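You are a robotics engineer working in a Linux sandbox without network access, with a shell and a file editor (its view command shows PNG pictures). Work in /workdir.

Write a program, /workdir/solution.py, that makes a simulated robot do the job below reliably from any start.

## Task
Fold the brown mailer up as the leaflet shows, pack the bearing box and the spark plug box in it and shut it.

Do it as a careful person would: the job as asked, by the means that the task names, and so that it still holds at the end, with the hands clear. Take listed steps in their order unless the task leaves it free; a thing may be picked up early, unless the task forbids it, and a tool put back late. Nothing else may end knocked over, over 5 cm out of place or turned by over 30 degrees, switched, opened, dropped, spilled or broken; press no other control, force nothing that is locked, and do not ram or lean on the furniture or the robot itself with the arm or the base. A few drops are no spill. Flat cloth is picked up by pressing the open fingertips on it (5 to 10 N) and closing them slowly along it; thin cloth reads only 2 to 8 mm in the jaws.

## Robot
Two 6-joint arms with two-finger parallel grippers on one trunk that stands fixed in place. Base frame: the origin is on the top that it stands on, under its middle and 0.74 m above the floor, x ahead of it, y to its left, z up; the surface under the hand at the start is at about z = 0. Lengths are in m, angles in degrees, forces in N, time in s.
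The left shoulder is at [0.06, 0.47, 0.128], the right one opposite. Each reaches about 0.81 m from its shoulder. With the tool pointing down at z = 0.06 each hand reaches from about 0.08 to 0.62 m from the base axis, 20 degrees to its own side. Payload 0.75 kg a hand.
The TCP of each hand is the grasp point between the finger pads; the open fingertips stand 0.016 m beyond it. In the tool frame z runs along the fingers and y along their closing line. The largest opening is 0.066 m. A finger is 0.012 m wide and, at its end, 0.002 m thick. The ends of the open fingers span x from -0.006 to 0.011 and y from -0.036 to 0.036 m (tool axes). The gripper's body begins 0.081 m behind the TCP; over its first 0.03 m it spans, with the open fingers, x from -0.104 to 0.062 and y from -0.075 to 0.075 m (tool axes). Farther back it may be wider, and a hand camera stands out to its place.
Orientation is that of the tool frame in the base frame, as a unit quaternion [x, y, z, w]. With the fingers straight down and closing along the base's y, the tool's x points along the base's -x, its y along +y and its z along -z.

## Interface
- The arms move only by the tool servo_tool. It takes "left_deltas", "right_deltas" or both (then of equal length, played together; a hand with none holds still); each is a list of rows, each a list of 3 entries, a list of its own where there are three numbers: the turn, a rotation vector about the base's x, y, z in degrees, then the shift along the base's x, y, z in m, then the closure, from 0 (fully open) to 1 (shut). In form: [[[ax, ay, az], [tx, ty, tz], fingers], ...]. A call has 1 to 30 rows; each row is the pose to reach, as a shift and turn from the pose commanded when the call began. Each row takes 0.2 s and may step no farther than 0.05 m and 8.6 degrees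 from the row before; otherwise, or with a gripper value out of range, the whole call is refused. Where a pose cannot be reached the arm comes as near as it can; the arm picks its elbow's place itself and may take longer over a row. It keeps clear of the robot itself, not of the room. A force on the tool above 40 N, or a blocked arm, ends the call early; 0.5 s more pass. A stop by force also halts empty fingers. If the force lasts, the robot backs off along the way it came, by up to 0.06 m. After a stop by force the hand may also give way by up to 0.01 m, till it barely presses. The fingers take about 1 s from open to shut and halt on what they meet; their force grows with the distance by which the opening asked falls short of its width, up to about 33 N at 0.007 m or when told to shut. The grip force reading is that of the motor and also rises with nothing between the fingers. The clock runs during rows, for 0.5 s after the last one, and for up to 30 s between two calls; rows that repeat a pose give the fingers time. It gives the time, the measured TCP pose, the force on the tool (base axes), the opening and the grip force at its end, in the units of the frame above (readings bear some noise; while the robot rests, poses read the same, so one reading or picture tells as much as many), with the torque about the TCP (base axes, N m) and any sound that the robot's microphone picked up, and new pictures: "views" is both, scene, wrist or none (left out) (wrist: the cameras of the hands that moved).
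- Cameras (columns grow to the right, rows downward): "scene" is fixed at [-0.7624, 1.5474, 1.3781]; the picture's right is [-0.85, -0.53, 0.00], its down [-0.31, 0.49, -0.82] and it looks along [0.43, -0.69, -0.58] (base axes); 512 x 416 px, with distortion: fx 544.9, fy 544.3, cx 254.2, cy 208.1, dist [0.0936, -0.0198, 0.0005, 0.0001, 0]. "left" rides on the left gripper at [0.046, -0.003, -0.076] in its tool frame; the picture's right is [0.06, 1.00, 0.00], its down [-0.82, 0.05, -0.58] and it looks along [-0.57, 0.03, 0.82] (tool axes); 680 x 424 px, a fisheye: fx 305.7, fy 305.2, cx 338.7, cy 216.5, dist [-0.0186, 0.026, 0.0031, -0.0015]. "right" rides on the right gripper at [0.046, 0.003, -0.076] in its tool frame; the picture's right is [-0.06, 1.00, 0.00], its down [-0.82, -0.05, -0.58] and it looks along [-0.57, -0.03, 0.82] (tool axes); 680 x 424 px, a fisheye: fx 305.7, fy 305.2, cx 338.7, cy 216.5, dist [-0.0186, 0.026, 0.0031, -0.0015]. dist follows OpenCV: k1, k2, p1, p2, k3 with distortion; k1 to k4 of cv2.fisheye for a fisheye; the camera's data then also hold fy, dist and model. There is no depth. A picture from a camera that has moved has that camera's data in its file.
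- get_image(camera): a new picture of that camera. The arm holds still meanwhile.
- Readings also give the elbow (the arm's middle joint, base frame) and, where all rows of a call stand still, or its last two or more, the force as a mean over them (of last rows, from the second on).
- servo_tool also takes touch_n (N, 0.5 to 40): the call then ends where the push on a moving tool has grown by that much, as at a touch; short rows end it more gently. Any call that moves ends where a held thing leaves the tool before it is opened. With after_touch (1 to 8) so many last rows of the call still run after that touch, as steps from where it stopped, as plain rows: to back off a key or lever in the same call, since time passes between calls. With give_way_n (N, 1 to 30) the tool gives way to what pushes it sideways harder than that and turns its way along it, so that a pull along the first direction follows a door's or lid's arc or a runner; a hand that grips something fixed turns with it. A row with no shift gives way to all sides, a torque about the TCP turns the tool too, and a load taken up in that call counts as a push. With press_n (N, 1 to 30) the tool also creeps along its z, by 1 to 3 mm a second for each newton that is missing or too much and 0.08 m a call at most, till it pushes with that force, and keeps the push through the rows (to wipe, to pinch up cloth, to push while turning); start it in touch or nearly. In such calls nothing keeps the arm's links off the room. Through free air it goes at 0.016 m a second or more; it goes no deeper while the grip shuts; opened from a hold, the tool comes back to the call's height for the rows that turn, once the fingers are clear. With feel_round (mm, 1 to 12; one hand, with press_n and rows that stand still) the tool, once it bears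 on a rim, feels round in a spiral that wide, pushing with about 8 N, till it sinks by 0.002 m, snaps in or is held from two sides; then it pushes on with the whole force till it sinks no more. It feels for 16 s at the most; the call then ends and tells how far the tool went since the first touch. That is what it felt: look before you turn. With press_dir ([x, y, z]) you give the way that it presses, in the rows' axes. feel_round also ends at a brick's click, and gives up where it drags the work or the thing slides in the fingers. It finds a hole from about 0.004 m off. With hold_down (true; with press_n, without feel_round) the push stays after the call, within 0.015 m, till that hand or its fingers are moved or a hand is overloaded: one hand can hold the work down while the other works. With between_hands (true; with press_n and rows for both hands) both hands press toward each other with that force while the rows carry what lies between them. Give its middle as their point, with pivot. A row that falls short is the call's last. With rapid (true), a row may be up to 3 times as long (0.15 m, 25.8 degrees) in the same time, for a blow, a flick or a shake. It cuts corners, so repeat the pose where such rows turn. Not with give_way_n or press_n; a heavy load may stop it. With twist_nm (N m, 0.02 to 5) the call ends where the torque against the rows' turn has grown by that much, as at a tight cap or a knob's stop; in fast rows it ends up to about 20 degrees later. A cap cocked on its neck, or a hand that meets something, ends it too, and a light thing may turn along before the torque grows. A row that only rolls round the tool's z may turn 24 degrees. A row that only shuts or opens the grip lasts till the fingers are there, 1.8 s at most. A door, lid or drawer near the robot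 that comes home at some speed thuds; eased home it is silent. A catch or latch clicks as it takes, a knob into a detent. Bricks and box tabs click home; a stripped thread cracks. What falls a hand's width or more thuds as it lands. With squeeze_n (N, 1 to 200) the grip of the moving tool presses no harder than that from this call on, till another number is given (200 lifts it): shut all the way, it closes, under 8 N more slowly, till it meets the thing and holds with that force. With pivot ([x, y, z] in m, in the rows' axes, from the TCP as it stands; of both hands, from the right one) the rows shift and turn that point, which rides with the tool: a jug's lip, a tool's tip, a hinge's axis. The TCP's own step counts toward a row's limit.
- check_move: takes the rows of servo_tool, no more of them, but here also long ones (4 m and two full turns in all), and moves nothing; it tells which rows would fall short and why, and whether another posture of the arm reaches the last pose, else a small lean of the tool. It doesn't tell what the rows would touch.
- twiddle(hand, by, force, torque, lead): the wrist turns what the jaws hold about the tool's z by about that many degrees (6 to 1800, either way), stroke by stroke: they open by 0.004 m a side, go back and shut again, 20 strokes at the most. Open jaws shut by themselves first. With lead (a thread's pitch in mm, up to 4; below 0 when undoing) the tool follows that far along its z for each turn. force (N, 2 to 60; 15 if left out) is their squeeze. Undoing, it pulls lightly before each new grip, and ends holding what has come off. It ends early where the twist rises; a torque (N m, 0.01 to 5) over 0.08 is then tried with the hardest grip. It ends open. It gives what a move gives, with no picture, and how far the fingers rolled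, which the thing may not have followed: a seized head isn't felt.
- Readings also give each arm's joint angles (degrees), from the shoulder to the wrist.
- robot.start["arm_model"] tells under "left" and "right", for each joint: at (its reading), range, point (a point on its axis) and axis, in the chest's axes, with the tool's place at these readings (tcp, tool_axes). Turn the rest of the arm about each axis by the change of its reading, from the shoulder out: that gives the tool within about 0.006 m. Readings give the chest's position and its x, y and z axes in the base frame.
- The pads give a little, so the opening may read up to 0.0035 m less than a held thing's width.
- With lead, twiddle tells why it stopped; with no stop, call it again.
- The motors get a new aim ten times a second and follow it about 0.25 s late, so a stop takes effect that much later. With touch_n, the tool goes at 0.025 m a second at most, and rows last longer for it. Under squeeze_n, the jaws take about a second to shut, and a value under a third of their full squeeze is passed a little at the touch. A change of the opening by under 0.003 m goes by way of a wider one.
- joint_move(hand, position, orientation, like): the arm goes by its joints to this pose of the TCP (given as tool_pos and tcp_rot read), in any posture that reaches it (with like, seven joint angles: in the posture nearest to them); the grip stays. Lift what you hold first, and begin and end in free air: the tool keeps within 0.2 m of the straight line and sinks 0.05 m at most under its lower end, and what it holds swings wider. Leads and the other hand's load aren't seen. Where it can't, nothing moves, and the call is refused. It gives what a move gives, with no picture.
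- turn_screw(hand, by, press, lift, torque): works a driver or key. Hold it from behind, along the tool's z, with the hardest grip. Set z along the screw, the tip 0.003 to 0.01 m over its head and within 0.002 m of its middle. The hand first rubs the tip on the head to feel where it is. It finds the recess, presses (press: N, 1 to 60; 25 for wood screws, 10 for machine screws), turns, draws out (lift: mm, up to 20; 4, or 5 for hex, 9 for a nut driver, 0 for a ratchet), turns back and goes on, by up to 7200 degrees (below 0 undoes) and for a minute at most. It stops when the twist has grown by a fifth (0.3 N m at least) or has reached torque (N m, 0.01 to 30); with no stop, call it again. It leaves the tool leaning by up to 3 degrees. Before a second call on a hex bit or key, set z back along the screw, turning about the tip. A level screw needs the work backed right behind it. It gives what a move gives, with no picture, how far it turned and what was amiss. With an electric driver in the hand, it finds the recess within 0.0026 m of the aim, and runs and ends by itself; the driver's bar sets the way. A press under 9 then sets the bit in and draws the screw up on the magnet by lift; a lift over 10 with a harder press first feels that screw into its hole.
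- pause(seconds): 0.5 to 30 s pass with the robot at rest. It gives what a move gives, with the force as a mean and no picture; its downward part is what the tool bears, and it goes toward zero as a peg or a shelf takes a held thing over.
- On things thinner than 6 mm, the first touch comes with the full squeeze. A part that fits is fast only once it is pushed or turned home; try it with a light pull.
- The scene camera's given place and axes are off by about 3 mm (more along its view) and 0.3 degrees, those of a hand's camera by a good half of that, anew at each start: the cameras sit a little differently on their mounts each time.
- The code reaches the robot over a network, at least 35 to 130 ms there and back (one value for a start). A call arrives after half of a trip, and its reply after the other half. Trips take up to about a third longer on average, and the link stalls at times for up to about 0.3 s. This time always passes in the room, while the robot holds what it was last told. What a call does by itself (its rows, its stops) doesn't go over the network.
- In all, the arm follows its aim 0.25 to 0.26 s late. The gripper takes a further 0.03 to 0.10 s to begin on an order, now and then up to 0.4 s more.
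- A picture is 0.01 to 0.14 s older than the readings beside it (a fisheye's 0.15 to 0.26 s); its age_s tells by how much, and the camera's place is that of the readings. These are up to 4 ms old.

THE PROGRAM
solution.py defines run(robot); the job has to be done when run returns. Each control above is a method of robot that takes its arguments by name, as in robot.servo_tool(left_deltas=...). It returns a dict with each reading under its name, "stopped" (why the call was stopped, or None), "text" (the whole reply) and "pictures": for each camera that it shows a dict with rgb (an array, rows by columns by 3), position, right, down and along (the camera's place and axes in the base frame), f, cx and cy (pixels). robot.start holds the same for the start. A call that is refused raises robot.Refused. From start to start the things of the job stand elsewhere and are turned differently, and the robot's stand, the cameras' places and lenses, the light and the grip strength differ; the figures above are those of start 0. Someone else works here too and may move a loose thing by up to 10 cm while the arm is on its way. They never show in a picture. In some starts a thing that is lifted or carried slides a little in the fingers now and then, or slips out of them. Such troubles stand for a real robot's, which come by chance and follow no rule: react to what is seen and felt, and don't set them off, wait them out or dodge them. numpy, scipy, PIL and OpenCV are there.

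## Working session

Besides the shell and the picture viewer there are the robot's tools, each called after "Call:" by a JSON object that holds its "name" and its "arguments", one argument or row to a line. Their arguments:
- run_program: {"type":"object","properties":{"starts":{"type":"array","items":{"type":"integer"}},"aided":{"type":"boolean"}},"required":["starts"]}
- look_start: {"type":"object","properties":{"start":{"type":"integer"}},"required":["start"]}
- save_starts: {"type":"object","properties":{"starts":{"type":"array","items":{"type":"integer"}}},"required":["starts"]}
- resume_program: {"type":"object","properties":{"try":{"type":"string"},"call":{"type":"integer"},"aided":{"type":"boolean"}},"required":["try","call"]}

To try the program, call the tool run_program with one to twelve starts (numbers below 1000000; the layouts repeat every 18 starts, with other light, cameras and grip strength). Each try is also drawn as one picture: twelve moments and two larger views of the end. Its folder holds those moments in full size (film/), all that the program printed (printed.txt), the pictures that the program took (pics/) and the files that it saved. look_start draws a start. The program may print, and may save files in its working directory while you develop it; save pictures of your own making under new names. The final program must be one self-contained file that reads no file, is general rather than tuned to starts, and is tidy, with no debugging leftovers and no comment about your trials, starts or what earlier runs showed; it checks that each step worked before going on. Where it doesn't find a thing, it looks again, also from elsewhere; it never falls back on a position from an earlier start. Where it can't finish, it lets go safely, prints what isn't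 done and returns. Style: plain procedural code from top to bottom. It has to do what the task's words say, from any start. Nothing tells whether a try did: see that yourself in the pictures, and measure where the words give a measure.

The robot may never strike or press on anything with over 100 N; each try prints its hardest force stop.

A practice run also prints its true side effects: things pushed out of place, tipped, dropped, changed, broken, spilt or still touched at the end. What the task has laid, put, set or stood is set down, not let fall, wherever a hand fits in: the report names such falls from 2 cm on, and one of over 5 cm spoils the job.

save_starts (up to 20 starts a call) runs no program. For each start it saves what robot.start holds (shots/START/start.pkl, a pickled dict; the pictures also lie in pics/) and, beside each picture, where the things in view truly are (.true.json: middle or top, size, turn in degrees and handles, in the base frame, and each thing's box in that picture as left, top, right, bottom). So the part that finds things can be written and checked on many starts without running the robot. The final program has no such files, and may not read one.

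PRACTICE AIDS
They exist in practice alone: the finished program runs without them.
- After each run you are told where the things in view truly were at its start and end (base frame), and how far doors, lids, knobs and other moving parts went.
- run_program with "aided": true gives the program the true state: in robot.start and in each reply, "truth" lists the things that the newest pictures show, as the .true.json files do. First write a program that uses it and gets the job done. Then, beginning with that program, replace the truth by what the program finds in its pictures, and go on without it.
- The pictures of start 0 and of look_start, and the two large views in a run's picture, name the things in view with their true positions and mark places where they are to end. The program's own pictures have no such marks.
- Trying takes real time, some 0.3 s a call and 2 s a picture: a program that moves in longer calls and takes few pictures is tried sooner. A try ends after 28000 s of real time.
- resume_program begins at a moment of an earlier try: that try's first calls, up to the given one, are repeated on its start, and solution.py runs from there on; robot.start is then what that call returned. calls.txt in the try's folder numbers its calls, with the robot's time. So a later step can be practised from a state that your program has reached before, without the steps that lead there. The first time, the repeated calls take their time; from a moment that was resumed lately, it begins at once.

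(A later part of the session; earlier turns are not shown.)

```bash
cd /workdir; for f in dev/aided.py dev/devlib.py dev/main.py dev/b.sh dev/l.sh dev/k.py dev/dry.py dev/off.py dev/cam.py dev/flat.py dev/side_exp.py dev/mont.py dev/p.sh dev/fast.py; do echo "=== $f"; cat $f; done
```

```text
=== dev/aided.py
# truth in place of sight
sys.path.insert(0,'/workdir/dev'); import flat
from scipy.optimize import least_squares
def true_mailer():
    T={('brown mailer '+n if n!='brown mailer' else n):t for n,t in TRUTH.items() if t['call']>=TRUTH['brown mailer']['call']-1}
    if max(map(abs,true_angles().values()))<1 and len(T)>6: return flat.flatpose(T)
    return true_frame(TRUTH['brown mailer'])
def find_blank(pictures):
    record('blank',pictures); S['M']=true_mailer()
def fit_offsets(pictures):
    record('offsets',pictures); M=S['M']=true_mailer()
    for hand in HANDS:
        arm=S[hand]; data=[]
        for pic in pictures:
            if pic['camera']==hand:
                C,n,e=flat.fitflat(pic,inverse(M)@pic['pose']); data.append((pic['q'],M@C@inverse(arm['mount']),n,e))
        def res(x):
            o=[]
            for q,T,n,e in data:
                F=forward(arm,q+x)[0]; o+=list((F[:3,3]-T[:3,3])*1000)+list(turn_vector(F[:3,:3]@T[:3,:3].T)*200)
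            return np.r_[o,x*10]
        so=least_squares(res,np.zeros(6),loss='cauchy',f_scale=3); arm['offset']=so.x; log(hand,np.degrees(so.x).round(1),np.abs(so.fun[:-6]).reshape(-1,6).max(1).round(1),[(int(d[2]),round(float(d[3]),2)) for d in data])
def follow_mailer(pictures,moved):
    if S['robot']._calls-TRUTH['brown mailer']['call']>2 or any(S['robot']._calls-TRUTH.get(n,{'call':0})['call']>2 for n in moved if abs(S['angles'][n]-90)>0.1): pictures=pictures+[photograph('scene')]
    record('follow',pictures,moved); S['M']=true_mailer(); S['angles'].update(true_angles()); log(state_line(caller(),S['angles'],S['M']))
def find_box(name,picture):
    record('box',[picture],name); t=TRUTH.get(name)
    if t is None or S['robot']._calls-t['call']>1: return False
    S[name]=true_frame(t); log('   ',caller(),name,t['centre'],t['yaw'],t['tilt']); return True
=== dev/devlib.py

# ---------------------------------------------------------------- DEV
import pickle, os, sys, time, builtins
np.set_printoptions(suppress=True, linewidth=200, precision=3)
T0=time.time(); RECORD=[]; ALL=[]; TRUTH={}; DRY=False; STAGE=[0]
def log(*a):
    with open('log.txt','a') as f: builtins.print(*a,file=f)
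def print(*a,**k):
    if not DRY: log('!!',*a)
    builtins.print(*a,**k)
def short(n): return ''.join(w[0] for w in n.split()) if ' ' in n else n
def true_frame(t): return frame(turn(Z*np.radians(t['yaw'])),np.array(t['centre'])-[0,0,t['size'][2]/2 if 'box' in t['name'] else t['centre'][2]])
def true_angles(): return {n:t['now'] for n,t in TRUTH.items() if 'now' in t}
class Counter:
    def __init__(s,r,n): s._r=r; s._calls=n; s.start=r.start; s.Refused=r.Refused; s.take(r.start)
    def take(s,out):
        for t in out.get('truth',[]): TRUTH[t['name'].replace('brown mailer ','')]=dict(t,call=s._calls)
    def __getattr__(s,k):
        f=getattr(s._r,k)
        def g(**kw):
            out=f(**kw); s._calls+=1; s.take(out)
            fr=sys._getframe(1); names=[]
            while fr and len(names)<7: names.append(f'{fr.f_code.co_name}:{fr.f_lineno}'); fr=fr.f_back
            ALL.append((s._calls,k,names,{h:S[h]['goal'] for h in HANDS},S.get('M'),{a:b for a,b in out.items() if a not in('pictures','truth','text')}))
            if out.get('heard') or out.get('stopped'): log('   ',s._calls,out.get('heard') or '',(out.get('stopped') or '')[:110])
            return out
        return g
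def checkpoint(name):
    d={k:v for k,v in S.items() if k not in('robot','reply')}; d['calls']=S['robot']._calls; d['TRUTH']=dict(TRUTH)
    pickle.dump(d,open(f'ck_{name}.pkl','wb'))
def restore(robot,run,name):
    d=pickle.load(open(f'/workdir/runs/{run}/ck_{name}.pkl','rb')); TRUTH.update(d.pop('TRUTH')); S.update(d); S['robot']=Counter(robot,d['calls']); S['reply']=robot.start
def state_line(tag,A,M):
    return f"{tag} n={S['robot']._calls} t={S['reply']['time']:.0f} r={time.time()-T0:.0f} ({M[0,3]*1000:.0f},{M[1,3]*1000:.0f},{np.degrees(np.arctan2(M[1,0],M[0,0])):.0f}) "+' '.join(f'{short(n)}={a:.0f}' for n,a in A.items() if abs(a-SHOWN.get(n,0))>2.5 and not SHOWN.update({n:a}))
SHOWN={}
def caller():
    fr=sys._getframe(2)
    while fr.f_code.co_name in('look','look_at_all','record'): fr=fr.f_back
    return fr.f_code.co_name
def record(kind,pictures,*args):
    slim=[{k:(cv2.imencode('.png',v)[1] if k=='rgb' else v) for k,v in p.items()} for p in pictures]
    st={k:(dict(v) if isinstance(v,dict) else v) for k,v in S.items() if k not in('robot','reply')}
    pickle.dump(dict(kind=kind,tag=caller(),pictures=slim,args=args,S=st,truth=dict(TRUTH),call=S['robot']._calls),open(f"rec_{S['robot']._calls:04d}_{len(RECORD):03d}.pkl",'wb')); RECORD.append(1)
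=== dev/main.py

_carry_out=carry_out
def carry_out(what,done,step,*a):
    def logged(*a):
        n=S['robot']._calls; checkpoint(str(n)); log('>',what,step.__name__,'ck',n); step(*a)
    _carry_out(what,done,logged,*a)
_set_up=set_up_arms
def set_up_arms(robot): _set_up(Counter(robot,0))
_run=run
def run(robot):
    import traceback
    try: globals().get('experiment',_run)(robot)
    except Exception:
        log(''.join(l for l in traceback.format_exc().splitlines(True) if not l.strip().startswith(('~','^')))[-1200:])
    log('END',S['robot']._calls,'real',round(time.time()-T0),'cpu',round(time.process_time()))
    pickle.dump((ALL,{h:S[h] for h in HANDS}),open('all.pkl','wb'))
=== dev/b.sh
#!/bin/bash
# b.sh extra files...
cd /workdir; cat src/*.py dev/devlib.py "$@" dev/main.py > solution.py; python3 -m py_compile solution.py
=== dev/l.sh
#!/bin/bash
# logs of the last N runs
cd /workdir; for d in $(ls runs | tail -${1:-1}); do echo "## $d"; tail -${2:-90} runs/$d/log.txt | cut -c1-200; done; date
=== dev/k.py
# k.py run first last : calls with tips and forces
from off import *
run=sorted(glob.glob(f'/workdir/runs/{sys.argv[1]}*'))[-1]; A,arms=pickle.load(open(run+'/all.pkl','rb'))
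np.set_printoptions(precision=0)
for n,k,names,goals,M,r in A:
    if int(sys.argv[2])<=n<=int(sys.argv[3]) and k!='get_image':
        who=[x for x in names if x.split(':')[0] not in('play','move','travel','wait','g')][:2]; o=[]
        for h in (sys.argv[4:] or HANDS):
            q=np.radians(r[h+'_joint angles'])[JOINTS]; T=forward(arms[h],q+arms[h]['offset'])[0]
            o.append(f"{h[0]} {1000*apply(inverse(M)@T,[0.00275,0,TIP])} F{M[:3,:3].T@r[h+'_contact_force']} op{r[h+'_opening']*1000:.0f}/{r[h+'_finger_force']:.0f}"+(f' q{np.degrees(q)}' if os.environ.get('Q') else ''))
        print(n,f"t{r['time']:.0f}",*who,*o,(r['stopped'] or '')[:50],r.get('heard') or '')
=== dev/dry.py
# dry run of dev/exp.py (or argv[1]): clearance along every path
from off import *
import off, inspect
G=off.__dict__
LIM=float(os.environ.get('LIM',8))
def rooms(T,o,B,TB=np.eye(4),slope=True,near=14):
    Gr=gripper(o); rel=inverse(TB)@T; out={}
    def weigh(d,p):
        r=np.hypot(TIP*1000-p[:,2],np.maximum(0,np.abs(p[:,1])-o*500)) if slope else np.full(len(p),99.)
        return np.where(r[:,None]<near,99,d*np.maximum(1,60/np.maximum(r,1))[:,None])
    a=weigh(B.sd(apply(rel,Gr.pts)),Gr.pts); p=apply(inverse(rel),B.pts); b=weigh(Gr.sd(p),p)
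    for j,n in enumerate(B.names):
        i=a[:,j].argmin(); bb=b[B.own==j]; k=bb.min(0).argmin()
        out[n]=min((a[i,j],Gr.names[Gr.own[i]]),(bb[:,k].min(),Gr.names[k]))
    if slope:
        z=weigh(apply(T,Gr.pts)[:,2:3],Gr.pts)[:,0]; out['bench']=(z.min(),Gr.names[Gr.own[z.argmin()]])
    return out
def dplay(paths,**kw):
    st=[f for f in inspect.stack()[1:] if f.function not in('move','travel','take_pictures','look','go','hold_down','let_go','reach_under','step_away','hold_wall','release_wall')]; caller=st[0]
    free=any(f.function in('travel','take_pictures','slide_blank','carry') for f in inspect.stack()[1:3]) or os.environ.get('EVERY')
    for hand,path in paths.items():
        arm=S[hand]; q=arm['wanted']+arm['offset']; W={}; q5=99; lim=(99,0); op=arm['asked']; oh=other(hand)
        for k,(pose,f,op) in enumerate(path):
            q,bad=solve_joints(arm,pose,q,calm=0.015)
            if bad>0.004: print('UNREACH',hand,caller.function,caller.lineno,k,len(path),np.degrees(q).round()); raise SystemExit
            q5=min(q5,abs(np.degrees(q[4]))); l=np.degrees(np.minimum(q-arm['limits'][0],arm['limits'][1]-q)); lim=min(lim,(l.min(),l.argmin()+1))
            if (k%3 and k<len(path)-1) or (caller.function=='slide_blank' and (np.any(f) or np.any(arm['force']) or caller.lineno>53)): continue
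            T=to_mm(pose); og=paths[oh][min(k,len(paths[oh])-1)][0] if oh in paths else S[oh]['goal']
            R=rooms(T,op,world(S['angles']),slope=caller.function in('slide_blank','carry') or bool(os.environ.get('EVERY'))) if free else {}
            d=min((v,n) for n,v in rooms(T,op,gripper(S[oh]['asked']),to_mm(og),False).items()); R['*'+d[1]]=d[0]
            pts=apply(inverse(S['M']),forward(arm,q)[1])*1000; fa=world(S['angles']).sd(np.linspace(pts[2],pts[4],12)).min(0)-30; R['~'+world(S['angles']).names[fa.argmin()]]=(fa.min(),'forearm')
            for n,(d,p) in R.items():
                if d<W.get(n,(LIM,))[0]: W[n]=(d,p,round(100*(k+1)/len(path)))
        arm.update(goal=pose,force=f,wanted=q-arm['offset'],q=q-arm['offset'],asked=op,opening=op+0.007*(caller.function=='pick_up'))
        msg=' '.join(f'{p}/{short(n)}:{d:.0f}@{k}' for n,(d,p,k) in sorted(W.items(),key=lambda x:x[1])[:3])+(f' q5={q5:.0f}' if q5<15 else '')+(f' lim{lim[1]}={lim[0]:.0f}' if lim[0]<4 else '')
        if msg or os.environ.get('ALL'): print(hand[0],caller.function,caller.lineno,inspect.stack()[2].function,msg,np.degrees(q).round().astype(int))
    if caller.function=='press_tabs_home': S['clicks']=2
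nop=lambda *a,**k:None
import cam
TR=cam.truth(int(sys.argv[1]) if len(sys.argv)>1 else 7)
def find_blank(p): S['M']=true_frame(TR['brown mailer'])
def find_box(n,p):
    if n not in S: S[n]=true_frame(TR[n])
    return True
def follow(p,m):
    if 'left lid wing' in m or 'lid' in m: pass
G.update(play=dplay,wait=nop,settle=nop,photograph=nop,fit_offsets=nop,find_blank=find_blank,find_box=find_box,follow_mailer=follow)
do_job()
=== dev/off.py
# offline environment: from off import *
import glob
for f in sorted(glob.glob('/workdir/src/*.py'))+['/workdir/dev/devlib.py','/workdir/dev/viz.py','/workdir/dev/fast.py']: exec(compile(open(f).read(),f,'exec'))
DRY=True
class R0: start=pickle.load(open('/workdir/shots/3/start.pkl','rb'))
set_up_arms(R0); S['M']=frame(turn(-Z*np.pi/2),[0.17,0,0]); S.update(angles=dict.fromkeys(list(PANELS)[1:], 0.0), locked=dict.fromkeys(HANDS, False))
def lastrun(): return sorted(glob.glob('/workdir/runs/*'))[-1]
=== dev/cam.py
import numpy as np, cv2, json, pickle
from scipy.spatial.transform import Rotation as Rot
def loadpic(path):
    p=json.load(open(path[:-4]+'.json')); 
    for k in ['position','right','down','along','dist']: p[k]=np.array(p[k],float)
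    p['rgb']=cv2.imread(path)[:,:,::-1].copy(); return p
def camT(p):
    T=np.eye(4); R=np.stack([p['right'],p['down'],p['along']],1); U,_,V=np.linalg.svd(R); T[:3,:3]=U@V; T[:3,3]=p['position']; return T
def projc(p,X):
    d=p['dist']
    if p['model']=='fisheye':
        r=np.hypot(X[...,0],X[...,1])+1e-12; t=np.arctan2(r,X[...,2]); t2=t*t
        s=t*(1+t2*(d[0]+t2*(d[1]+t2*(d[2]+t2*d[3]))))/r
        x,y=X[...,0]*s,X[...,1]*s
    else:
        a,b=X[...,0]/X[...,2],X[...,1]/X[...,2]; r2=a*a+b*b; k=1+r2*(d[0]+r2*(d[1]+r2*d[4]))
        x=a*k+2*d[2]*a*b+d[3]*(r2+2*a*a); y=b*k+d[2]*(r2+2*b*b)+2*d[3]*a*b
    return np.stack([p['f']*x+p['cx'],p['fy']*y+p['cy']],-1)
def proj(p,X,T=None):
    T=camT(p) if T is None else T
    return projc(p,(X-T[:3,3])@T[:3,:3])
def truth(s):
    T={}
    for c in ['scene','left','right']:
        for t in json.load(open(f'/workdir/shots/{s}/pics/000_{c}.true.json'))['things']: T[t['name']]=t
    return T
REF={'back wall':(0,88.2),'front wall':(0,-87.7),'left back ear':(-115,86.6),'right back ear':(115,86.6),'left front ear':(-115,-86.6),'right front ear':(115,-86.6),'left inner wall':(-194.15,0),'right inner wall':(194.15,0),'left outer wall':(-125,0),'right outer wall':(125,0),'left wall top':(-159.9,0),'right wall top':(159.9,0),'lid':(0,174.7),'left lid wing':(-105.4,174.8),'right lid wing':(105.4,174.8),'tuck flap':(0,257.5)}
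def flatpose(T):
    A=[(0,0)];B=[T['brown mailer']['centre'][:2]]
    for n,v in REF.items():
        if 'brown mailer '+n in T: A.append(v);B.append(T['brown mailer '+n]['centre'][:2])
    A=np.array(A)/1000;B=np.array(B);a=A-A.mean(0);b=B-B.mean(0)
    th=np.arctan2((a[:,0]*b[:,1]-a[:,1]*b[:,0]).sum(),(a*b).sum())
    M=np.eye(4);M[:3,:3]=Rot.from_euler('z',th).as_matrix();M[:2,3]=B.mean(0)-M[:2,:2]@A.mean(0);return M
def rectify(p,M,T=None,z=0.003,res=0.0005,ur=(-.24,.24),vr=(-.135,.3)):
    u=np.arange(ur[0],ur[1],res);v=np.arange(vr[1],vr[0],-res);U,V=np.meshgrid(u,v)
    X=np.stack([U,V,U*0+z],-1)@M[:3,:3].T+M[:3,3]
    q=proj(p,X,T).astype(np.float32)
    return cv2.remap(p['rgb'],q[...,0],q[...,1],cv2.INTER_CUBIC)
def unproj(p,q):
    q=np.atleast_2d(np.array(q,float)); K=np.array([[p['f'],0,p['cx']],[0,p['fy'],p['cy']],[0,0,1]])
    x=(q[:,0]-p['cx'])/p['f'];y=(q[:,1]-p['cy'])/p['fy'];rd=np.hypot(x,y);t=rd.copy();d=p['dist']
    for _ in range(20): t2=t*t; t=rd/(1+t2*(d[0]+t2*(d[1]+t2*(d[2]+t2*d[3]))))
    return np.c_[x/rd*np.sin(t),y/rd*np.sin(t),np.cos(t)]
=== dev/flat.py
from cam import *
from scipy.ndimage import map_coordinates
HALF=[(0,-109.5),(7,-112.5),(10,-119.5),(90,-119.5),(90,-117.5),(115.5,-116),(142.5,-101),(142.5,-60),(142.5,-58),(156.3,-58),(156.3,-55),(163.2,-55),(225,-51),(225,-41),(227.5,-39),(227.5,-21),(225,-19),(225,19),(227.5,21),(227.5,39),(225,41),(225,51),(163.2,55),(156.3,55),(156.3,58),(142.5,58),(142.5,101),(115.5,116),(90,117.5),(86,121),(95,124),(108,133),(122,149),(136.5,172),(136.5,203),(83,222),(83,229.2),(78,229.2),(78,266),(75,277),(69,283.5),(58,286.5),(0,286.5)]
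def outline(H=HALF,step=4):
    P=np.array(H+[(-u,v) for u,v in H[::-1]][1:-1],float); pts=[];nr=[]
    for a,b in zip(P,np.roll(P,-1,0)):
        L=np.linalg.norm(b-a)
        if L<8: continue
        n=int((L-4)/step)+1; d=(b-a)/L
        for t in np.linspace(2.5,L-2.5,n): pts.append(a+d*t); nr.append([d[1],-d[0]])
    return np.array(pts)/1000,np.array(nr)
def feats(p):
    f=cv2.GaussianBlur(p['rgb'].astype(np.float32),(0,0),0.8)
    return (f[...,0]-f[...,1])/(f[...,0]+f[...,1]+8), f.mean(2)
def fitflat(p,C,O=None,verbose=False):
    # C: camera pose in mailer frame
    ch,I=feats(p); pts,nr=O or outline()
    for rng in (40,25,12,6,4,3):
        s=np.arange(-rng-3,rng+3.01,0.5)
        facing=((C[:2,3]-pts)*nr).sum(1)>0
        X=np.c_[pts,np.where(facing,0.0,0.003)]
        q=proj(p,X,C); tq=proj(p,X+np.c_[-nr[:,1],nr[:,0],nr[:,0]*0]*1e-3,C)-q; nq=proj(p,X+np.c_[nr,nr[:,0]*0]*1e-3,C)-q
        n=np.c_[tq[:,1],-tq[:,0]]; n/=np.linalg.norm(n,axis=1)[:,None]; n*=np.sign((n*nq).sum(1))[:,None]
        S=q[:,None]+n[:,None]*s[None,:,None]
        c=map_coordinates(ch,[S[...,1],S[...,0]],order=1,cval=0); i=map_coordinates(I,[S[...,1],S[...,0]],order=1,cval=0)
        g=c[:,:-12]-c[:,12:]; ok=(np.minimum(i[:,:-12],i[:,12:])>50)&(c[:,:-12]>0.02)&(c[:,12:]<-0.04)
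        g1=(c[:,4:-8]-c[:,8:-4])*ok; k=g1.argmax(1); good=g1.max(1)>0.04
        w_=np.clip(g1-0.5*g1.max(1)[:,None],0,None)*(abs(np.arange(g1.shape[1])[None]-k[:,None])<5)
        d=(w_*s[6:-6]).sum(1)/(w_.sum(1)+1e-9)
        tgt=(q*n).sum(1)+d
        for it in range(5):
            def res(C): return ((proj(p,X,C)*n).sum(1)-tgt)[good]
            r=res(C); Jm=[]
            for j in range(6):
                e=np.zeros(6);e[j]=1e-5; Jm.append((res(C@se3(e))-r)/1e-5)
            Jm=np.array(Jm).T; w=1/(1+(r/max(0.6,rng/6))**2)
            C=C@se3(-np.linalg.solve(Jm.T@(Jm*w[:,None])+np.diag([1e2]*3+[1e3]*3),Jm.T@(w*r)))
    r=res(C)
    return C,good.sum(),np.median(abs(r))
def se3(e):
    T=np.eye(4);T[:3,:3]=Rot.from_rotvec(e[:3]).as_matrix();T[:3,3]=e[3:];return T
def toolT(r,h):
    T=np.eye(4);T[:3,:3]=Rot.from_quat(r[h+'_tcp_rot']).as_matrix();T[:3,3]=r[h+'_tool_pos'];return T
=== dev/side_exp.py
def raise_side(h):
    s=SIDE[h]; flap=f'{h} inner wall'; W=lambda t='': DRY or sidelog(h,t)
    R=facing(s*X,22,-Y)@turn(Y*np.radians(10)); expect('inner','bench')
    lift_edge(h,flap,(224.5*s,0),s*X,R,50,15,4,0); W('lifted')
    R=facing(s*X,38,-Y)@turn(Y*np.radians(5))
    def st(o,al,f,depth=18): return hook_stop(flap,(224.5*s,0),s*X,R,side_angles(h,o,al/5,al*0.8),depth,f)
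    move(h,finger_at((242*s,0,25),R,s*X,0.03),finger_at((240*s,0,4),R,s*X,0.03),finger_at((207*s,0,4),R,s*X,0.03),step=0.005); W()
    move(h,*[st(*x) for x in ((2,30,2),(10,40,3),(30,52,3),(50,58,3),(70,62,3))],step=0.006); W()
    wait(4)
    move(h,st(55,52,1),st(40,42,0),st(25,32,0),step=0.008)
    move(h,backed(S[h]['goal'],50)); W('raised')
def roll_side(h):
    s=SIDE[h]; o=other(h); W=lambda t='': DRY or sidelog(h,t)
    def A(u,z,lean,front,op,f=(0,0,0)): return (*pushing(finger_at((s*u,-15,z),pitched(h,lean,front),-s*X,op),np.array(f,float)*[s,1,1]),op)
    def B(t,i,d,lean,op,f,front=12):
        T=panel_frames(side_angles(h,90,t,i))[f'{h} inner wall']; p=apply(T,[s*(163.2+d),0,-1])
        return A(s*p[0],p[2],lean,front,op,T[:3,2]*f*[s,1,1])
    move(h,raised(backed(S[h]['goal'],30),30))
    st=A(200,80,0,0,0.04)
    travel(h,raised(st[0],40),opening=0.04); move(h,st,step=0.01)
    expect(f'{h} inner',f'{h} wall top',f'{h} outer',**{f'{h}_outer_wall':90,f'{h}_wall_top':8,f'{h}_inner_wall':80})
    move(h,A(150,82,5,5,0.04,(-2,0,0)),A(105,85,12,10,0.04,(-3,0,0)),step=0.008); W()
    for t,i,f in ((10,30,6),(20,35,12),(40,35,13),(65,35,13),(92,35,13)):
        move(h,B(t,i,17,15,0.04,f),step=0.003); W()
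    wait(3)
    move(h,B(88,42,30,15,0.04,7),B(88,50,38,15,0.04,6),step=0.003); W()
    checkpoint('p')
def lock_side(h):
    s=SIDE[h]; W=lambda t='': DRY or sidelog(h,t)
    def C(z,lean,op,f=3,u=96): 
        st=pinch_stop(h,lean,max(op,0.008),z=z,v=-15,front=8,u=u,f=(0,0,-f)); return (*st[:2],op)
    def K(z,lean,f=0): return C(z,lean,0.0095,f,94.8)[:2]
    expect('wall','ear')
    move(h,C(22,8,0.04),C(14,0,0.034),step=0.003); W()
    for op,l in ((0.026,-3),(0.02,-4),(0.015,-4),(0.011,-2)):
        attempt(move,h,C(14,l,op),step=0.003,rest=2); W(op)
    for k in range(2):
        move(h,K(14,0),opening=0.022,rest=3); move(h,K(28,0),step=0.005); W('up')
        attempt(move,h,K(28,0),opening=0,rest=8,squeeze_n=4); W('pinch')
        attempt(move,h,K(28,0,8),K(22,0,12),step=0.001,rest=3); W('down')
    move(h,K(20,0),opening=0.022,rest=4)
    move(h,C(100,0,0.022,0,100),step=0.01,squeeze_n=200)
def run(robot):
    restore(robot,'056_start7','c',True); look_truth('start')
    h='left'; s=-1; o='right'
    expect('right');hold_wall(o); look_truth('held',('scene',))
    raise_side(h); checkpoint('r')
    roll_side(h); lock_side(h)
    release_wall(o); park(h); park(o); look_truth('free'); checkpoint('c')
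=== dev/mont.py
import sys, cv2, numpy as np
def mont(files, out, cols=3, scale=1.0, labels=None):
    ims=[cv2.imread(f) if isinstance(f,str) else f for f in files]
    h=max(i.shape[0] for i in ims); w=max(i.shape[1] for i in ims)
    rows=(len(ims)+cols-1)//cols
    M=np.zeros((rows*h,cols*w,3),np.uint8)
    for k,i in enumerate(ims):
        i=i.copy()
        lab = labels[k] if labels else (files[k].split('/')[-1] if isinstance(files[k],str) else str(k))
        cv2.putText(i,lab,(4,14),cv2.FONT_HERSHEY_SIMPLEX,0.5,(0,255,255),1)
        M[k//cols*h:k//cols*h+i.shape[0],k%cols*w:k%cols*w+i.shape[1]]=i
    if scale!=1: M=cv2.resize(M,None,fx=scale,fy=scale,interpolation=cv2.INTER_AREA if scale<1 else cv2.INTER_CUBIC)
    cv2.imwrite(out,M)
if __name__=='__main__':
    mont(sys.argv[4:],sys.argv[1],int(sys.argv[2]),float(sys.argv[3]))
=== dev/p.sh
#!/bin/bash
# last N pictures of the last run
cd /workdir; d=runs/$(ls runs | tail -1); python3 dev/mont.py view/a.png ${2:-2} ${3:-1} $(ls $d/pics/*${4}.png | tail -${1:-4})
=== dev/fast.py
# DEV fast clearance
class Body:
    def __init__(s,parts):
        s.names=list(parts); H=[_hull(v) for v in parts.values()]
        s.eq=[np.unique(h.equations.round(5),axis=0) for h,_,_ in H]; P_=[np.unique((p/3).round()*3,axis=0) if False else p[::2] for _,p,_ in H]
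        s.pts=np.concatenate(P_+[v for v in parts.values()]); s.own=np.concatenate([[k]*len(p) for k,p in enumerate(P_)]+[[k]*len(v) for k,v in enumerate(parts.values())])
        s.E=np.concatenate(s.eq).astype(np.float32); s.cut=np.cumsum([0]+[len(e) for e in s.eq])[:-1]
    def sd(s,p): return np.maximum.reduceat(p.astype(np.float32)@s.E[:,:3].T+s.E[:,3],s.cut,axis=1)
_G={}
def gripper(o):
    o=round(o*1000)
    if o not in _G: _G[o]=Body(grip_parts(o))
    return _G[o]
_W={}
def world(ang):
    k=(tuple(sorted(ang.items())),S['M'].round(4).tobytes())
    if k not in _W: _W[k]=Body({**mailer_solids(ang),**mast_solids()})
    return _W[k]
def room(T,o,B,TB=np.eye(4),near=14,slope=True):
    "least clearance of the gripper at T (mm, mailer frame) from body B; near the fingertips it is scaled up"
    G=gripper(o); rel=inverse(TB)@T
    def weigh(d,p):
        r=np.hypot(TIP*1000-p[:,2],np.maximum(0,np.abs(p[:,1])-o*500)) if slope else np.full(len(p),99.)
        return np.where(r[:,None]<near,99,d*np.maximum(1,60/np.maximum(r,1))[:,None])
    a=weigh(B.sd(apply(rel,G.pts)),G.pts); p=apply(inverse(rel),B.pts); b=weigh(G.sd(p),p)
    i,j=np.unravel_index(a.argmin(),a.shape); k,l=np.unravel_index(b.argmin(),b.shape)
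    out=min((a[i,j],G.names[G.own[i]]+'/'+B.names[j]),(b[k,l],G.names[l]+'/'+B.names[B.own[k]]))
    if slope:
        z=weigh(apply(T,G.pts)[:,2:3],G.pts)[:,0]; out=min(out,(z.min(),G.names[G.own[z.argmin()]]+'/bench'))
    return out
natural=posture
def judge(hand,states,q5min=20):
    "states: (pose, opening, angles, other pose or None, other opening)"
    worst=(99,''); q=None; Q=[]
    for pose,o,ang,op,oo in states:
        T=to_mm(pose); worst=min(worst,room(T,o,world(ang)))
        if op is not None:
            d,n=room(T,o,gripper(oo),to_mm(op),slope=False); worst=min(worst,(d*0.7,n+'*'))
    if worst[0]<S.get('floor',-99): return worst,None
    for pose,*_ in states:
        q,bad=natural(hand,pose) if q is None else solve_joints(S[hand],pose,q); Q.append(np.degrees(q).round())
        lim=np.degrees(np.minimum(q-S[hand]['limits'][0],S[hand]['limits'][1]-q)).min()
        worst=min(worst,(-bad*1e4 if bad>1e-3 else 99,'reach'),(lim*1.5,'limit'),((abs(np.degrees(q[4]))-q5min)*1.5+10,'straight'))
    return worst,Q
def search(hand,make,lo,hi,n=250,show=3,seed=0,**kw):
    rng=np.random.default_rng(seed); lo,hi=np.array(lo,float),np.array(hi,float); res=[]; S['floor']=-99
    for k in range(n):
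        if k<n//2: x=rng.uniform(lo,hi)
        else: x=np.clip(res[rng.integers(min(4,len(res)))][1]+rng.normal(size=len(lo))*(hi-lo)*0.08*(1.1-k/n)*2,lo,hi)
        x=x.round(); w,Q=judge(hand,make(*x),**kw); res.append((w,x,Q)); res.sort(key=lambda r:-r[0][0])
        if len(res)>6: S['floor']=res[5][0][0]
    S['floor']=-99
    for w,x,Q in res[:show]: print(f'{w[0]:.1f} {w[1]}',x,Q and Q[0],Q and Q[-1])
    return res[0][1]
```

```bash
cd /workdir; ls runs | tail -30; ls runs/065_start8 | head -80; ls runs/065_start8/pics | wc -l; ls runs/065_start8/film; cat runs/065_start8/printed.txt | tail -60
```

```text
037_start7
038_start7
039_start7
040_start7
041_start7
042_start7
043_start7
044_start7
045_start7
046_start7
047_start7
048_start7
049_start7
050_start7
051_start7
052_start7
053_start7
054_start7
055_start7
056_start7
057_start7
058_start7
059_start7
060_start7
061_start7
062_start7
063_start7
064_start7
065_start3
065_start8
all.pkl
calls.txt
ck_128.pkl
ck_140.pkl
ck_16.pkl
ck_184.pkl
ck_205.pkl
ck_235.pkl
ck_256.pkl
ck_276.pkl
ck_29.pkl
ck_297.pkl
ck_315.pkl
ck_339.pkl
ck_426.pkl
ck_44.pkl
ck_462.pkl
ck_472.pkl
ck_87.pkl
film
film.png
log.txt
pics
printed.txt
rec_0004_000.pkl
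rec_0013_001.pkl
rec_0016_002.pkl
rec_0016_003.pkl
rec_0018_004.pkl
rec_0029_005.pkl
rec_0031_006.pkl
rec_0044_007.pkl
rec_0057_008.pkl
rec_0069_009.pkl
rec_0078_010.pkl
rec_0087_011.pkl
rec_0096_012.pkl
rec_0111_013.pkl
rec_0128_014.pkl
rec_0140_015.pkl
rec_0150_016.pkl
rec_0168_017.pkl
rec_0184_018.pkl
rec_0205_019.pkl
rec_0216_020.pkl
rec_0235_021.pkl
rec_0256_022.pkl
rec_0276_023.pkl
rec_0297_024.pkl
rec_0315_025.pkl
rec_0339_026.pkl
rec_0355_027.pkl
rec_0364_028.pkl
rec_0373_029.pkl
rec_0426_030.pkl
rec_0437_031.pkl
rec_0448_032.pkl
rec_0462_033.pkl
rec_0472_034.pkl
rec_0482_035.pkl
solution.py
160
00_0s.png
01_48s.png
02_111s.png
03_188s.png
04_303s.png
05_448s.png
06_594s.png
07_735s.png
08_880s.png
09_1018s.png
10_1254s.png
11_1341s.png
fold the front wall: stopped in row 5 (left hand): the force on the tool passed its limit at 52 N (the readings are from after the stop); the commanded pose is now the measured one
drawing back: the left hand cannot reach [0.11  0.248 0.129]
lock the right side: stopped in row 19 (left hand): the force on the tool passed its limit at 40 N (the readings are from after the stop); the commanded pose is now the measured one
lock the right side: stopped in row 5 (left hand): the force on the tool passed its limit at 52 N (the readings are from after the stop); the commanded pose is now the measured one
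lock the right side: stopped in row 7 (left hand): the force on the tool passed its limit at 44 N (the readings are from after the stop); the commanded pose is now the measured one
Not done, with all that follows it: lock the right side
```

```bash
cd /workdir; cat runs/065_start8/log.txt | cut -c1-220; cd dev; python3 k.py 065_start8 339 426
```

```text
left [-0.9 -1.3  0.8  3.7 -1.4  2.4] [ 1.6  1.8 45.2  1.8] [(100, 0.28), (116, 0.23), (39, 0.72), (87, 0.27)]
right [-0.2 -1.   1.3  4.2 -2.8 -0.1] [1.7 4.3 1.6 1.7] [(189, 0.41), (149, 0.32), (131, 0.35), (141, 0.32)]
    <genexpr> bearing box [0.186, 0.308, 0.009] 11.0 0
    <genexpr> spark plug box [0.136, -0.276, 0.011] 136.0 0
> move the bearing box aside put_aside ck 16
    look_at_box bearing box [0.186, 0.308, 0.009] 11.0 0
    look_at_box bearing box [0.208, 0.349, 0.009] 90.0 0
> move the spark plug box aside put_aside ck 29
    look_at_box spark plug box [0.136, -0.276, 0.011] 136.0 0
    look_at_box spark plug box [0.206, -0.349, 0.011] 0.0 0
> turn the blank round place ck 44
slide_blank n=57 t=126 r=120 (181,37,172) 
slide_blank n=69 t=158 r=150 (131,31,-130) 
slide_blank n=78 t=182 r=170 (131,7,-101) 
slide_blank n=87 t=204 r=187 (130,-0,-92) 
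> fold the back wall start_back_wall ck 87
slide_blank n=96 t=225 r=203 (112,48,-90) 
lift_edge n=111 t=269 r=238 (111,45,-91) lid=8
start_back_wall n=128 t=315 r=275 (111,45,-91) bw=32 lid=13
> fold the front wall raise_front_wall ck 128
    131  stopped in row 5 (left hand): the force on the tool passed its limit at 52 N (the readings are from after the 
!! fold the front wall: stopped in row 5 (left hand): the force on the tool passed its limit at 52 N (the readings are from after the stop); the commanded pose is now the measured one
!! drawing back: the left hand cannot reach [0.11  0.248 0.129]
carry_out n=140 t=341 r=292 (112,35,-91) 
> fold the front wall raise_front_wall ck 140
slide_blank n=150 t=367 r=310 (209,48,-91) 
lift_edge n=168 t=421 r=348 (213,47,-93) fw=13 bw=28
raise_front_wall n=184 t=467 r=381 (212,47,-93) fw=81 lfe=-14 rfe=-14
> fold the back wall raise_back_wall ck 184
raise_back_wall n=205 t=534 r=429 (212,47,-93) bw=87 lbe=-10 rbe=-10
> fold the right back ear fold_ear ck 205
slide_blank n=216 t=563 r=448 (252,0,-91) 
fold_ear n=235 t=631 r=495 (253,-1,-91) bw=73 rbe=91
> fold the right front ear fold_ear ck 235
fold_ear n=256 t=697 r=540 (254,-2,-91) fw=77 rfe=89
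> fold the left back ear fold_ear ck 256
fold_ear n=276 t=767 r=585 (254,-2,-91) lbe=84
> fold the left front ear fold_ear ck 276
fold_ear n=297 t=834 r=633 (253,-3,-91) lfe=88
> fold the front wall erect_wall ck 297
erect_wall n=315 t=880 r=663 (254,-5,-91) fw=87
> fold the back wall erect_wall ck 315
erect_wall n=339 t=965 r=744 (254,-6,-91) bw=87
> lock the right side fold_side ck 339
lift_edge n=355 t=1009 r=788 (254,-6,-91) 
lift_edge n=364 t=1034 r=813 (254,-6,-91) 
lift_edge n=373 t=1060 r=837 (254,-5,-91) rwt=3 riw=14
    397  stopped in row 5 (right hand): the held thing left the tool; the commanded pose is now the measured one
fold_side n=426 t=1197 r=966 (208,-11,-86) fw=81 bw=82 lid=10 rbe=87 row=52 rwt=33 riw=71
> lock the right side fold_side ck 426
slide_blank n=437 t=1225 r=988 (217,-15,-76) 
slide_blank n=448 t=1254 r=1012 (205,-5,-70) 
    453  stopped in row 19 (left hand): the force on the tool passed its limit at 40 N (the readings are from after the
!! lock the right side: stopped in row 19 (left hand): the force on the tool passed its limit at 40 N (the readings are from after the stop); the commanded pose is now the measured one
carry_out n=462 t=1290 r=1035 (206,11,-83) row=46
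> lock the right side fold_side ck 462
    464  stopped in row 5 (left hand): the force on the tool passed its limit at 52 N (the readings are from after the 
!! lock the right side: stopped in row 5 (left hand): the force on the tool passed its limit at 52 N (the readings are from after the stop); the commanded pose is now the measured one
carry_out n=472 t=1311 r=1050 (203,8,-85) bw=85
> lock the right side fold_side ck 472
    474  stopped in row 7 (left hand): the force on the tool passed its limit at 44 N (the readings are from after the 
!! lock the right side: stopped in row 7 (left hand): the force on the tool passed its limit at 44 N (the readings are from after the stop); the commanded pose is now the measured one
carry_out n=482 t=1333 r=1065 (204,2,-87) 
!! Not done, with all that follows it: lock the right side
END 486 real 1070 cpu 12
340 t970 hold_down:518 fold_side:854 l [-101.  -46.  146.] F[-10.  -5.  -3.] op0/24 r [169. -74. 187.] F[-1.  2. -0.] op66/0  
341 t973 hold_down:518 fold_side:854 l [-44. -19.  99.] F[-3. -1.  0.] op0/24 r [169. -74. 187.] F[-0. -1. -0.] op66/0  
342 t976 hold_down:519 fold_side:854 l [-13.  -7.  16.] F[ 1. -1.  2.] op0/24 r [169. -74. 187.] F[-1. -0. -0.] op66/0  
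343 t977 settle:293 hold_down:520 l [-15.  -7.  13.] F[-4. -3. -0.] op0/24 r [169. -74. 187.] F[-0. -0. -1.] op66/0  
344 t978 settle:293 hold_down:520 l [-12.  -6.  16.] F[4. 2. 3.] op0/24 r [169. -74. 187.] F[-1. -0. -2.] op66/0  
345 t981 hold_down:521 fold_side:854 l [-10.  -5.   8.] F[ 2.  1. 24.] op0/24 r [169. -73. 188.] F[-1.  0. -0.] op66/0  
346 t986 lift_edge:648 raise_side:792 l [-10.  -5.   9.] F[ 3.  2. 22.] op0/24 r [219.  -1.  76.] F[ 1. -0. -2.] op30/0  
347 t988 lift_edge:649 raise_side:792 l [-10.  -5.   9.] F[ 2.  2. 24.] op0/24 r [220.  -1.  13.] F[ 0. -1. -1.] op30/0  
348 t989 settle:293 lift_edge:650 l [-10.  -5.   9.] F[ 3.  3. 22.] op0/24 r [219.   0.  13.] F[-0.  1.  0.] op30/0  
349 t993 lift_edge:651 raise_side:792 l [-11.  -4.   9.] F[ 1.  2. 26.] op0/24 r [208.   2.   7.] F[10.  3.  2.] op32/6  
350 t997 lift_edge:652 raise_side:792 l [-11.  -4.   9.] F[ 2.  2. 25.] op0/24 r [192.  -2.  41.] F[ 0.  0. -9.] op30/0  
351 t1001 lift_edge:652 raise_side:792 l [-11.  -4.   9.] F[ 3.  2. 24.] op0/24 r [183.  -2.  52.] F[-3.  3.  2.] op30/0  
352 t1004 lift_edge:654 raise_side:792 l [-11.  -4.   9.] F[ 2.  2. 24.] op0/24 r [219.  -2.  32.] F[-1.  0. -3.] op30/0  
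353 t1006 lift_edge:656 raise_side:792 l [-11.  -4.   9.] F[ 2.  3. 25.] op0/24 r [220.  -0.  82.] F[-2.  4. -2.] op30/0  
354 t1009 take_pictures:376 look:391 l [-11.  -4.   9.] F[ 2.  2. 24.] op0/24 r [210. -78. 170.] F[-1.  1. -2.] op66/0  
356 t1012 lift_edge:648 raise_side:792 l [-11.  -5.   9.] F[ 3.  3. 25.] op0/24 r [220.  -0.  75.] F[ 1. -1.  1.] op30/0  
357 t1014 lift_edge:649 raise_side:792 l [-11.  -5.   9.] F[ 2.  2. 24.] op0/24 r [220.   1.  13.] F[ 1.  0. -2.] op30/0  
358 t1018 lift_edge:651 raise_side:792 l [-11.  -5.   9.] F[ 1.  1. 26.] op0/24 r [207.   3.   8.] F[10.  1. -0.] op32/6  
359 t1022 lift_edge:652 raise_side:792 l [-12.  -5.   9.] F[ 3.  1. 24.] op0/24 r [191.  -1.  44.] F[-2.  3. -6.] op30/0  
360 t1026 lift_edge:652 raise_side:792 l [-12.  -5.   9.] F[ 1.  2. 25.] op0/24 r [184.  -3.  51.] F[-2.  2.  1.] op30/0  
361 t1030 lift_edge:654 raise_side:792 l [-12.  -5.   9.] F[ 1.  2. 25.] op0/24 r [219.  -2.  32.] F[ 1. -1. -4.] op30/0  
362 t1031 lift_edge:656 raise_side:792 l [-12.  -5.   9.] F[ 2.  2. 25.] op0/24 r [218.   0.  82.] F[-3.  4. -1.] op30/0  
363 t1034 take_pictures:376 look:391 l [-12.  -5.   9.] F[ 1.  2. 25.] op0/24 r [210. -78. 169.] F[-4.  2.  3.] op66/0  
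365 t1037 lift_edge:648 raise_side:792 l [-12.  -5.   9.] F[ 2.  2. 26.] op0/24 r [217.  -2.  78.] F[ 3. -6. -1.] op30/0  
366 t1040 lift_edge:649 raise_side:792 l [-12.  -5.   9.] F[ 2.  1. 25.] op0/24 r [219.  -1.  12.] F[ 1. -2. -1.] op30/0  
367 t1043 lift_edge:651 raise_side:792 l [-12.  -5.   9.] F[-3.  0. 25.] op0/24 r [207.   0.   8.] F[10. -1.  0.] op31/5  
368 t1047 lift_edge:652 raise_side:792 l [-11.  -5.   9.] F[-1.  0. 25.] op0/24 r [197.   0.  41.] F[ 9.  0. -6.] op31/3  
369 t1051 lift_edge:652 raise_side:792 l [-11.  -5.   9.] F[-1.  0. 26.] op0/24 r [189.   1.  50.] F[13. -2.  3.] op30/3  
370 t1055 lift_edge:654 raise_side:792 l [-12.  -5.   9.] F[-2.  1. 26.] op0/24 r [218.  -2.  31.] F[-2.  1. -3.] op30/0  
371 t1056 lift_edge:656 raise_side:792 l [-12.  -5.   9.] F[-2.  0. 26.] op0/24 r [219.  -1.  83.] F[-0. -2. -3.] op30/0  
372 t1060 take_pictures:376 look:391 l [-12.  -5.   9.] F[-0. -0. 26.] op0/24 r [210. -81. 170.] F[-4.  3.  2.] op66/0  
374 t1063 reach_under:665 raise_side:797 l [-11.  -5.   9.] F[-2.  0. 26.] op0/24 r [230.  -1.  80.] F[-2.  3. -2.] op30/0  
375 t1065 reach_under:666 raise_side:797 l [-11.  -5.   9.] F[-2.  0. 25.] op0/24 r [233.  -1.  20.] F[  3. -10.   0.] op30/0  
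376 t1068 reach_under:668 raise_side:797 l [-11.  -5.   9.] F[-2.  1. 25.] op0/24 r [193.   1.  13.] F[-2.  2. -1.] op30/0  
377 t1072 raise_side:798 fold_side:856 l [-11.  -5.   9.] F[-1.  0. 26.] op0/25 r [148.  -0.  89.] F[  1.   0. -10.] op30/1  
378 t1076 raise_side:798 fold_side:856 l [-13.  -3.   9.] F[ 4.  3. 32.] op0/24 r [ 76.  -0. 108.] F[ 3. -0.  0.] op30/0  
379 t1080 raise_side:799 fold_side:856 l [-13.  -3.   9.] F[ 2.  2. 28.] op0/25 r [ 76.  -0. 108.] F[ 2. -1.  1.] op30/0  
380 t1084 raise_side:800 fold_side:856 l [-13.  -3.   9.] F[ 1.  3. 27.] op0/24 r [169.   1.  74.] F[-3.  1. -1.] op30/0  
381 t1087 raise_side:801 fold_side:856 l [-13.  -3.   9.] F[ 0.  4. 28.] op0/25 r [218.   7. 169.] F[-1.  4.  0.] op30/0  
382 t1091 roll_side:815 fold_side:858 l [-12.  -3.   9.] F[ 0.  3. 27.] op0/25 r [223. -16. 134.] F[ 8. -6. -4.] op40/0  
383 t1095 roll_side:815 fold_side:858 l [-13.  -3.   9.] F[ 2.  2. 26.] op0/24 r [221. -15. 119.] F[ 4. -2. -2.] op40/0  
384 t1100 roll_side:816 fold_side:858 l [-13.  -3.   9.] F[-0.  2. 26.] op0/24 r [122. -15.  83.] F[0. 0. 1.] op40/0  
385 t1102 roll_side:818 fold_side:858 l [-13.  -3.   9.] F[-2.  2. 27.] op0/24 r [100. -15.  79.] F[-2.  2.  4.] op39/0  
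386 t1104 roll_side:818 fold_side:858 l [-13.  -3.   9.] F[-1.  2. 27.] op0/24 r [ 96. -15.  74.] F[-5.  5.  8.] op40/0  
387 t1106 roll_side:818 fold_side:858 l [-13.  -3.   9.] F[-1.  1. 28.] op0/24 r [ 96. -16.  62.] F[0. 1. 4.] op40/1  
388 t1108 roll_side:818 fold_side:858 l [-13.  -3.   9.] F[-2.  2. 26.] op0/24 r [ 96. -16.  51.] F[-3.  3.  7.] op40/2  
389 t1109 roll_side:818 fold_side:858 l [-13.  -3.   9.] F[-1.  2. 27.] op0/24 r [ 96. -17.  44.] F[-9.  2. 10.] op41/4  
390 t1113 roll_side:819 fold_side:858 l [-13.  -3.   9.] F[ 0.  2. 25.] op0/24 r [ 98. -17.  43.] F[-7. -0.  8.] op41/3  
391 t1116 roll_side:820 fold_side:858 l [-13.  -3.   9.] F[-2.  2. 26.] op0/24 r [ 84. -15.  25.] F[-7.  3.  3.] op40/1  
392 t1118 let_go:526 fold_side:860 l [-9. -6. 12.] F[ 4.  2. -1.] op0/24 r [ 85. -16.  24.] F[-6.  1.  2.] op40/1  
393 t1120 let_go:527 fold_side:860 l [-31. -14.  63.] F[-1.  0. -5.] op0/24 r [ 85. -16.  24.] F[-6.  1.  2.] op40/0  
394 t1124 step_away:548 fold_side:861 l [-137.  -40.   77.] F[-0.  0. -3.] op0/24 r [ 86. -16.  24.] F[-3.  1.  1.] op40/0  
395 t1126 pinch_side:828 fold_side:862 l [-136.  -40.   78.] F[-0.  0. -3.] op0/24 r [ 78. -16.  11.] F[ 3. -2.  1.] op34/0  
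396 t1128 pinch_side:830 fold_side:862 l [-136.  -40.   78.] F[-0.  1. -1.] op0/24 r [ 81. -16.  11.] F[-3.  1.  3.] op26/0  
397 t1130 pinch_side:830 fold_side:862 l [-137.  -40.   78.] F[-2. -1. -1.] op0/24 r [ 85. -16.  10.] F[ 3. -1.  0.] op23/3 stopped in row 5 (right hand): the held thing left 
398 t1131 pinch_side:830 fold_side:862 l [-137.  -40.   78.] F[ 0. -1. -0.] op0/24 r [ 86. -15.  11.] F[ 6. -1. -0.] op20/1  
399 t1133 pinch_side:830 fold_side:862 l [-136.  -39.   79.] F[-2. -1. -0.] op0/24 r [ 88. -16.  10.] F[-7.  3. -0.] op15/2  
400 t1135 pinch_side:830 fold_side:862 l [-136.  -39.   79.] F[-1. -1. -0.] op0/24 r [ 90. -15.  11.] F[-5.  2. -3.] op10/6  
401 t1137 pinch_side:831 fold_side:862 l [-136.  -39.   79.] F[2. 2. 1.] op0/25 r [ 90. -17.  14.] F[ 5. -1. -6.] op22/1  
402 t1139 press_tabs_home:838 fold_side:863 l [-136.  -39.   78.] F[1. 2. 2.] op0/24 r [ 90. -14.  24.] F[ 2. -1. -5.] op22/1  
403 t1140 press_tabs_home:839 fold_side:863 l [-136.  -39.   78.] F[1. 1. 1.] op0/24 r [ 90. -14.  24.] F[-7.  3.  0.] op8/12  
404 t1144 press_tabs_home:840 fold_side:863 l [-136.  -40.   78.] F[1. 1. 1.] op0/25 r [ 97. -18.  13.] F[ 7. -4.  7.] op9/12  
405 t1146 press_tabs_home:841 fold_side:863 l [-136.  -40.   78.] F[-0.  0.  1.] op0/24 r [ 88. -14.  22.] F[-10.   3.  -0.] op8/12  
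406 t1148 press_tabs_home:842 fold_side:863 l [-137.  -40.   78.] F[0. 2. 1.] op0/24 r [ 88. -14.  22.] F[-7.  3. -2.] op22/1  
407 t1149 press_tabs_home:838 fold_side:863 l [-137.  -40.   78.] F[-1.  1.  0.] op0/24 r [ 88. -14.  27.] F[-4.  2. -3.] op22/1  
408 t1152 press_tabs_home:839 fold_side:863 l [-137.  -40.   78.] F[1. 1. 0.] op0/24 r [ 89. -14.  27.] F[-10.   4.   0.] op8/12  
409 t1155 press_tabs_home:840 fold_side:863 l [-137.  -40.   78.] F[ 0.  1. -0.] op0/24 r [ 96. -18.  15.] F[ 4. -1.  7.] op9/13  
410 t1157 press_tabs_home:841 fold_side:863 l [-137.  -40.   78.] F[1. 1. 1.] op0/24 r [ 90. -15.  21.] F[-11.   2.  -0.] op8/12  
411 t1159 press_tabs_home:842 fold_side:863 l [-137.  -40.   78.] F[-1.  1.  1.] op0/24 r [ 90. -15.  22.] F[-2.  1. -4.] op22/1  
412 t1160 press_tabs_home:838 fold_side:863 l [-136.  -40.   78.] F[-0. -0. -0.] op0/24 r [ 90. -16.  26.] F[-2.  2. -5.] op22/1  
413 t1162 press_tabs_home:839 fold_side:863 l [-136.  -40.   78.] F[-0. -0.  0.] op0/24 r [ 90. -16.  26.] F[-2.  1. -0.] op8/16  
414 t1165 press_tabs_home:840 fold_side:863 l [-136.  -40.   78.] F[0. 1. 1.] op0/24 r [ 95. -18.  17.] F[ 9. -4.  9.] op8/17  
415 t1167 press_tabs_home:841 fold_side:863 l [-136.  -40.   78.] F[ 0.  0. -0.] op0/24 r [ 89. -15.  23.] F[-9.  3. -1.] op8/17  
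416 t1170 press_tabs_home:842 fold_side:863 l [-136.  -40.   78.] F[-0.  1. -0.] op0/24 r [ 89. -15.  23.] F[-7.  3. -3.] op22/0  
417 t1171 press_tabs_home:838 fold_side:863 l [-136.  -40.   78.] F[ 0.  1. -0.] op0/24 r [ 89. -16.  27.] F[-2. -0. -5.] op22/1  
418 t1173 press_tabs_home:839 fold_side:863 l [-136.  -40.   78.] F[-0.  1.  0.] op0/24 r [ 90. -16.  27.] F[-3.  1. -0.] op8/21  
419 t1176 press_tabs_home:840 fold_side:863 l [-136.  -40.   78.] F[-0. -0.  0.] op0/24 r [ 93. -17.  23.] F[ 4. -2. 16.] op8/21  
420 t1179 press_tabs_home:841 fold_side:863 l [-136.  -40.   78.] F[-1. -1. -1.] op0/24 r [ 89. -15.  25.] F[-4.  1.  0.] op8/21  
421 t1186 press_tabs_home:842 fold_side:863 l [-136.  -40.   78.] F[-0. -0. -0.] op0/24 r [ 90. -15.  25.] F[-0. -1. -1.] op22/1  
422 t1188 press_tabs_home:845 fold_side:863 l [-136.  -40.   78.] F[ 0. -0. -0.] op0/24 r [ 87. -15. 117.] F[-3.  1. -2.] op22/1  
423 t1192 take_pictures:376 look:391 l [-154.  -60.  135.] F[ 0. -1. -8.] op66/0 r [142. -52. 168.] F[-13.   3.   1.] op66/0  
424 t1197 take_pictures:376 look:391 l [-177.  -80.  188.] F[ 0.  2. -3.] op66/0 r [172. -73. 188.] F[-2. -0. -3.] op66/0  
```

```bash
cd /workdir; ls runs/065_start8/pics | tail -60 | tr '\n' ' '; sed -n 335,430p runs/065_start8/calls.txt | grep -i image
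```

```text
320_left.json 320_left.png 321_right.json 321_right.png 322_scene.json 322_scene.png 342_left.json 342_left.png 343_right.json 343_right.png 344_scene.json 344_scene.png 361_left.json 361_left.png 362_right.json 362_right.png 363_scene.json 363_scene.png 386_left.json 386_left.png 387_right.json 387_right.png 388_scene.json 388_scene.png 404_right.json 404_right.png 414_right.json 414_right.png 423_right.json 423_right.png 478_left.json 478_left.png 479_right.json 479_right.png 489_left.json 489_left.png 490_right.json 490_right.png 501_left.json 501_left.png 502_right.json 502_right.png 514_left.json 514_left.png 515_right.json 515_right.png 516_scene.json 516_scene.png 524_left.json 524_left.png 525_right.json 525_right.png 526_scene.json 526_scene.png 534_left.json 534_left.png 535_right.json 535_right.png 536_scene.json 536_scene.png 337 965.4 s get_image
338 965.5 s get_image
339 965.6 s get_image
355 1009.1 s get_image
364 1034.5 s get_image
373 1059.5 s get_image
425 1196.7 s get_image
426 1196.8 s get_image
```

```bash
cd /workdir; d=runs/065_start8; python3 dev/mont.py view/a.png 2 1 $d/pics/386_left.png $d/pics/387_right.png $d/pics/478_left.png $d/pics/479_right.png $d/pics/489_left.png $d/pics/490_right.png
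```

```text
(no output)
```

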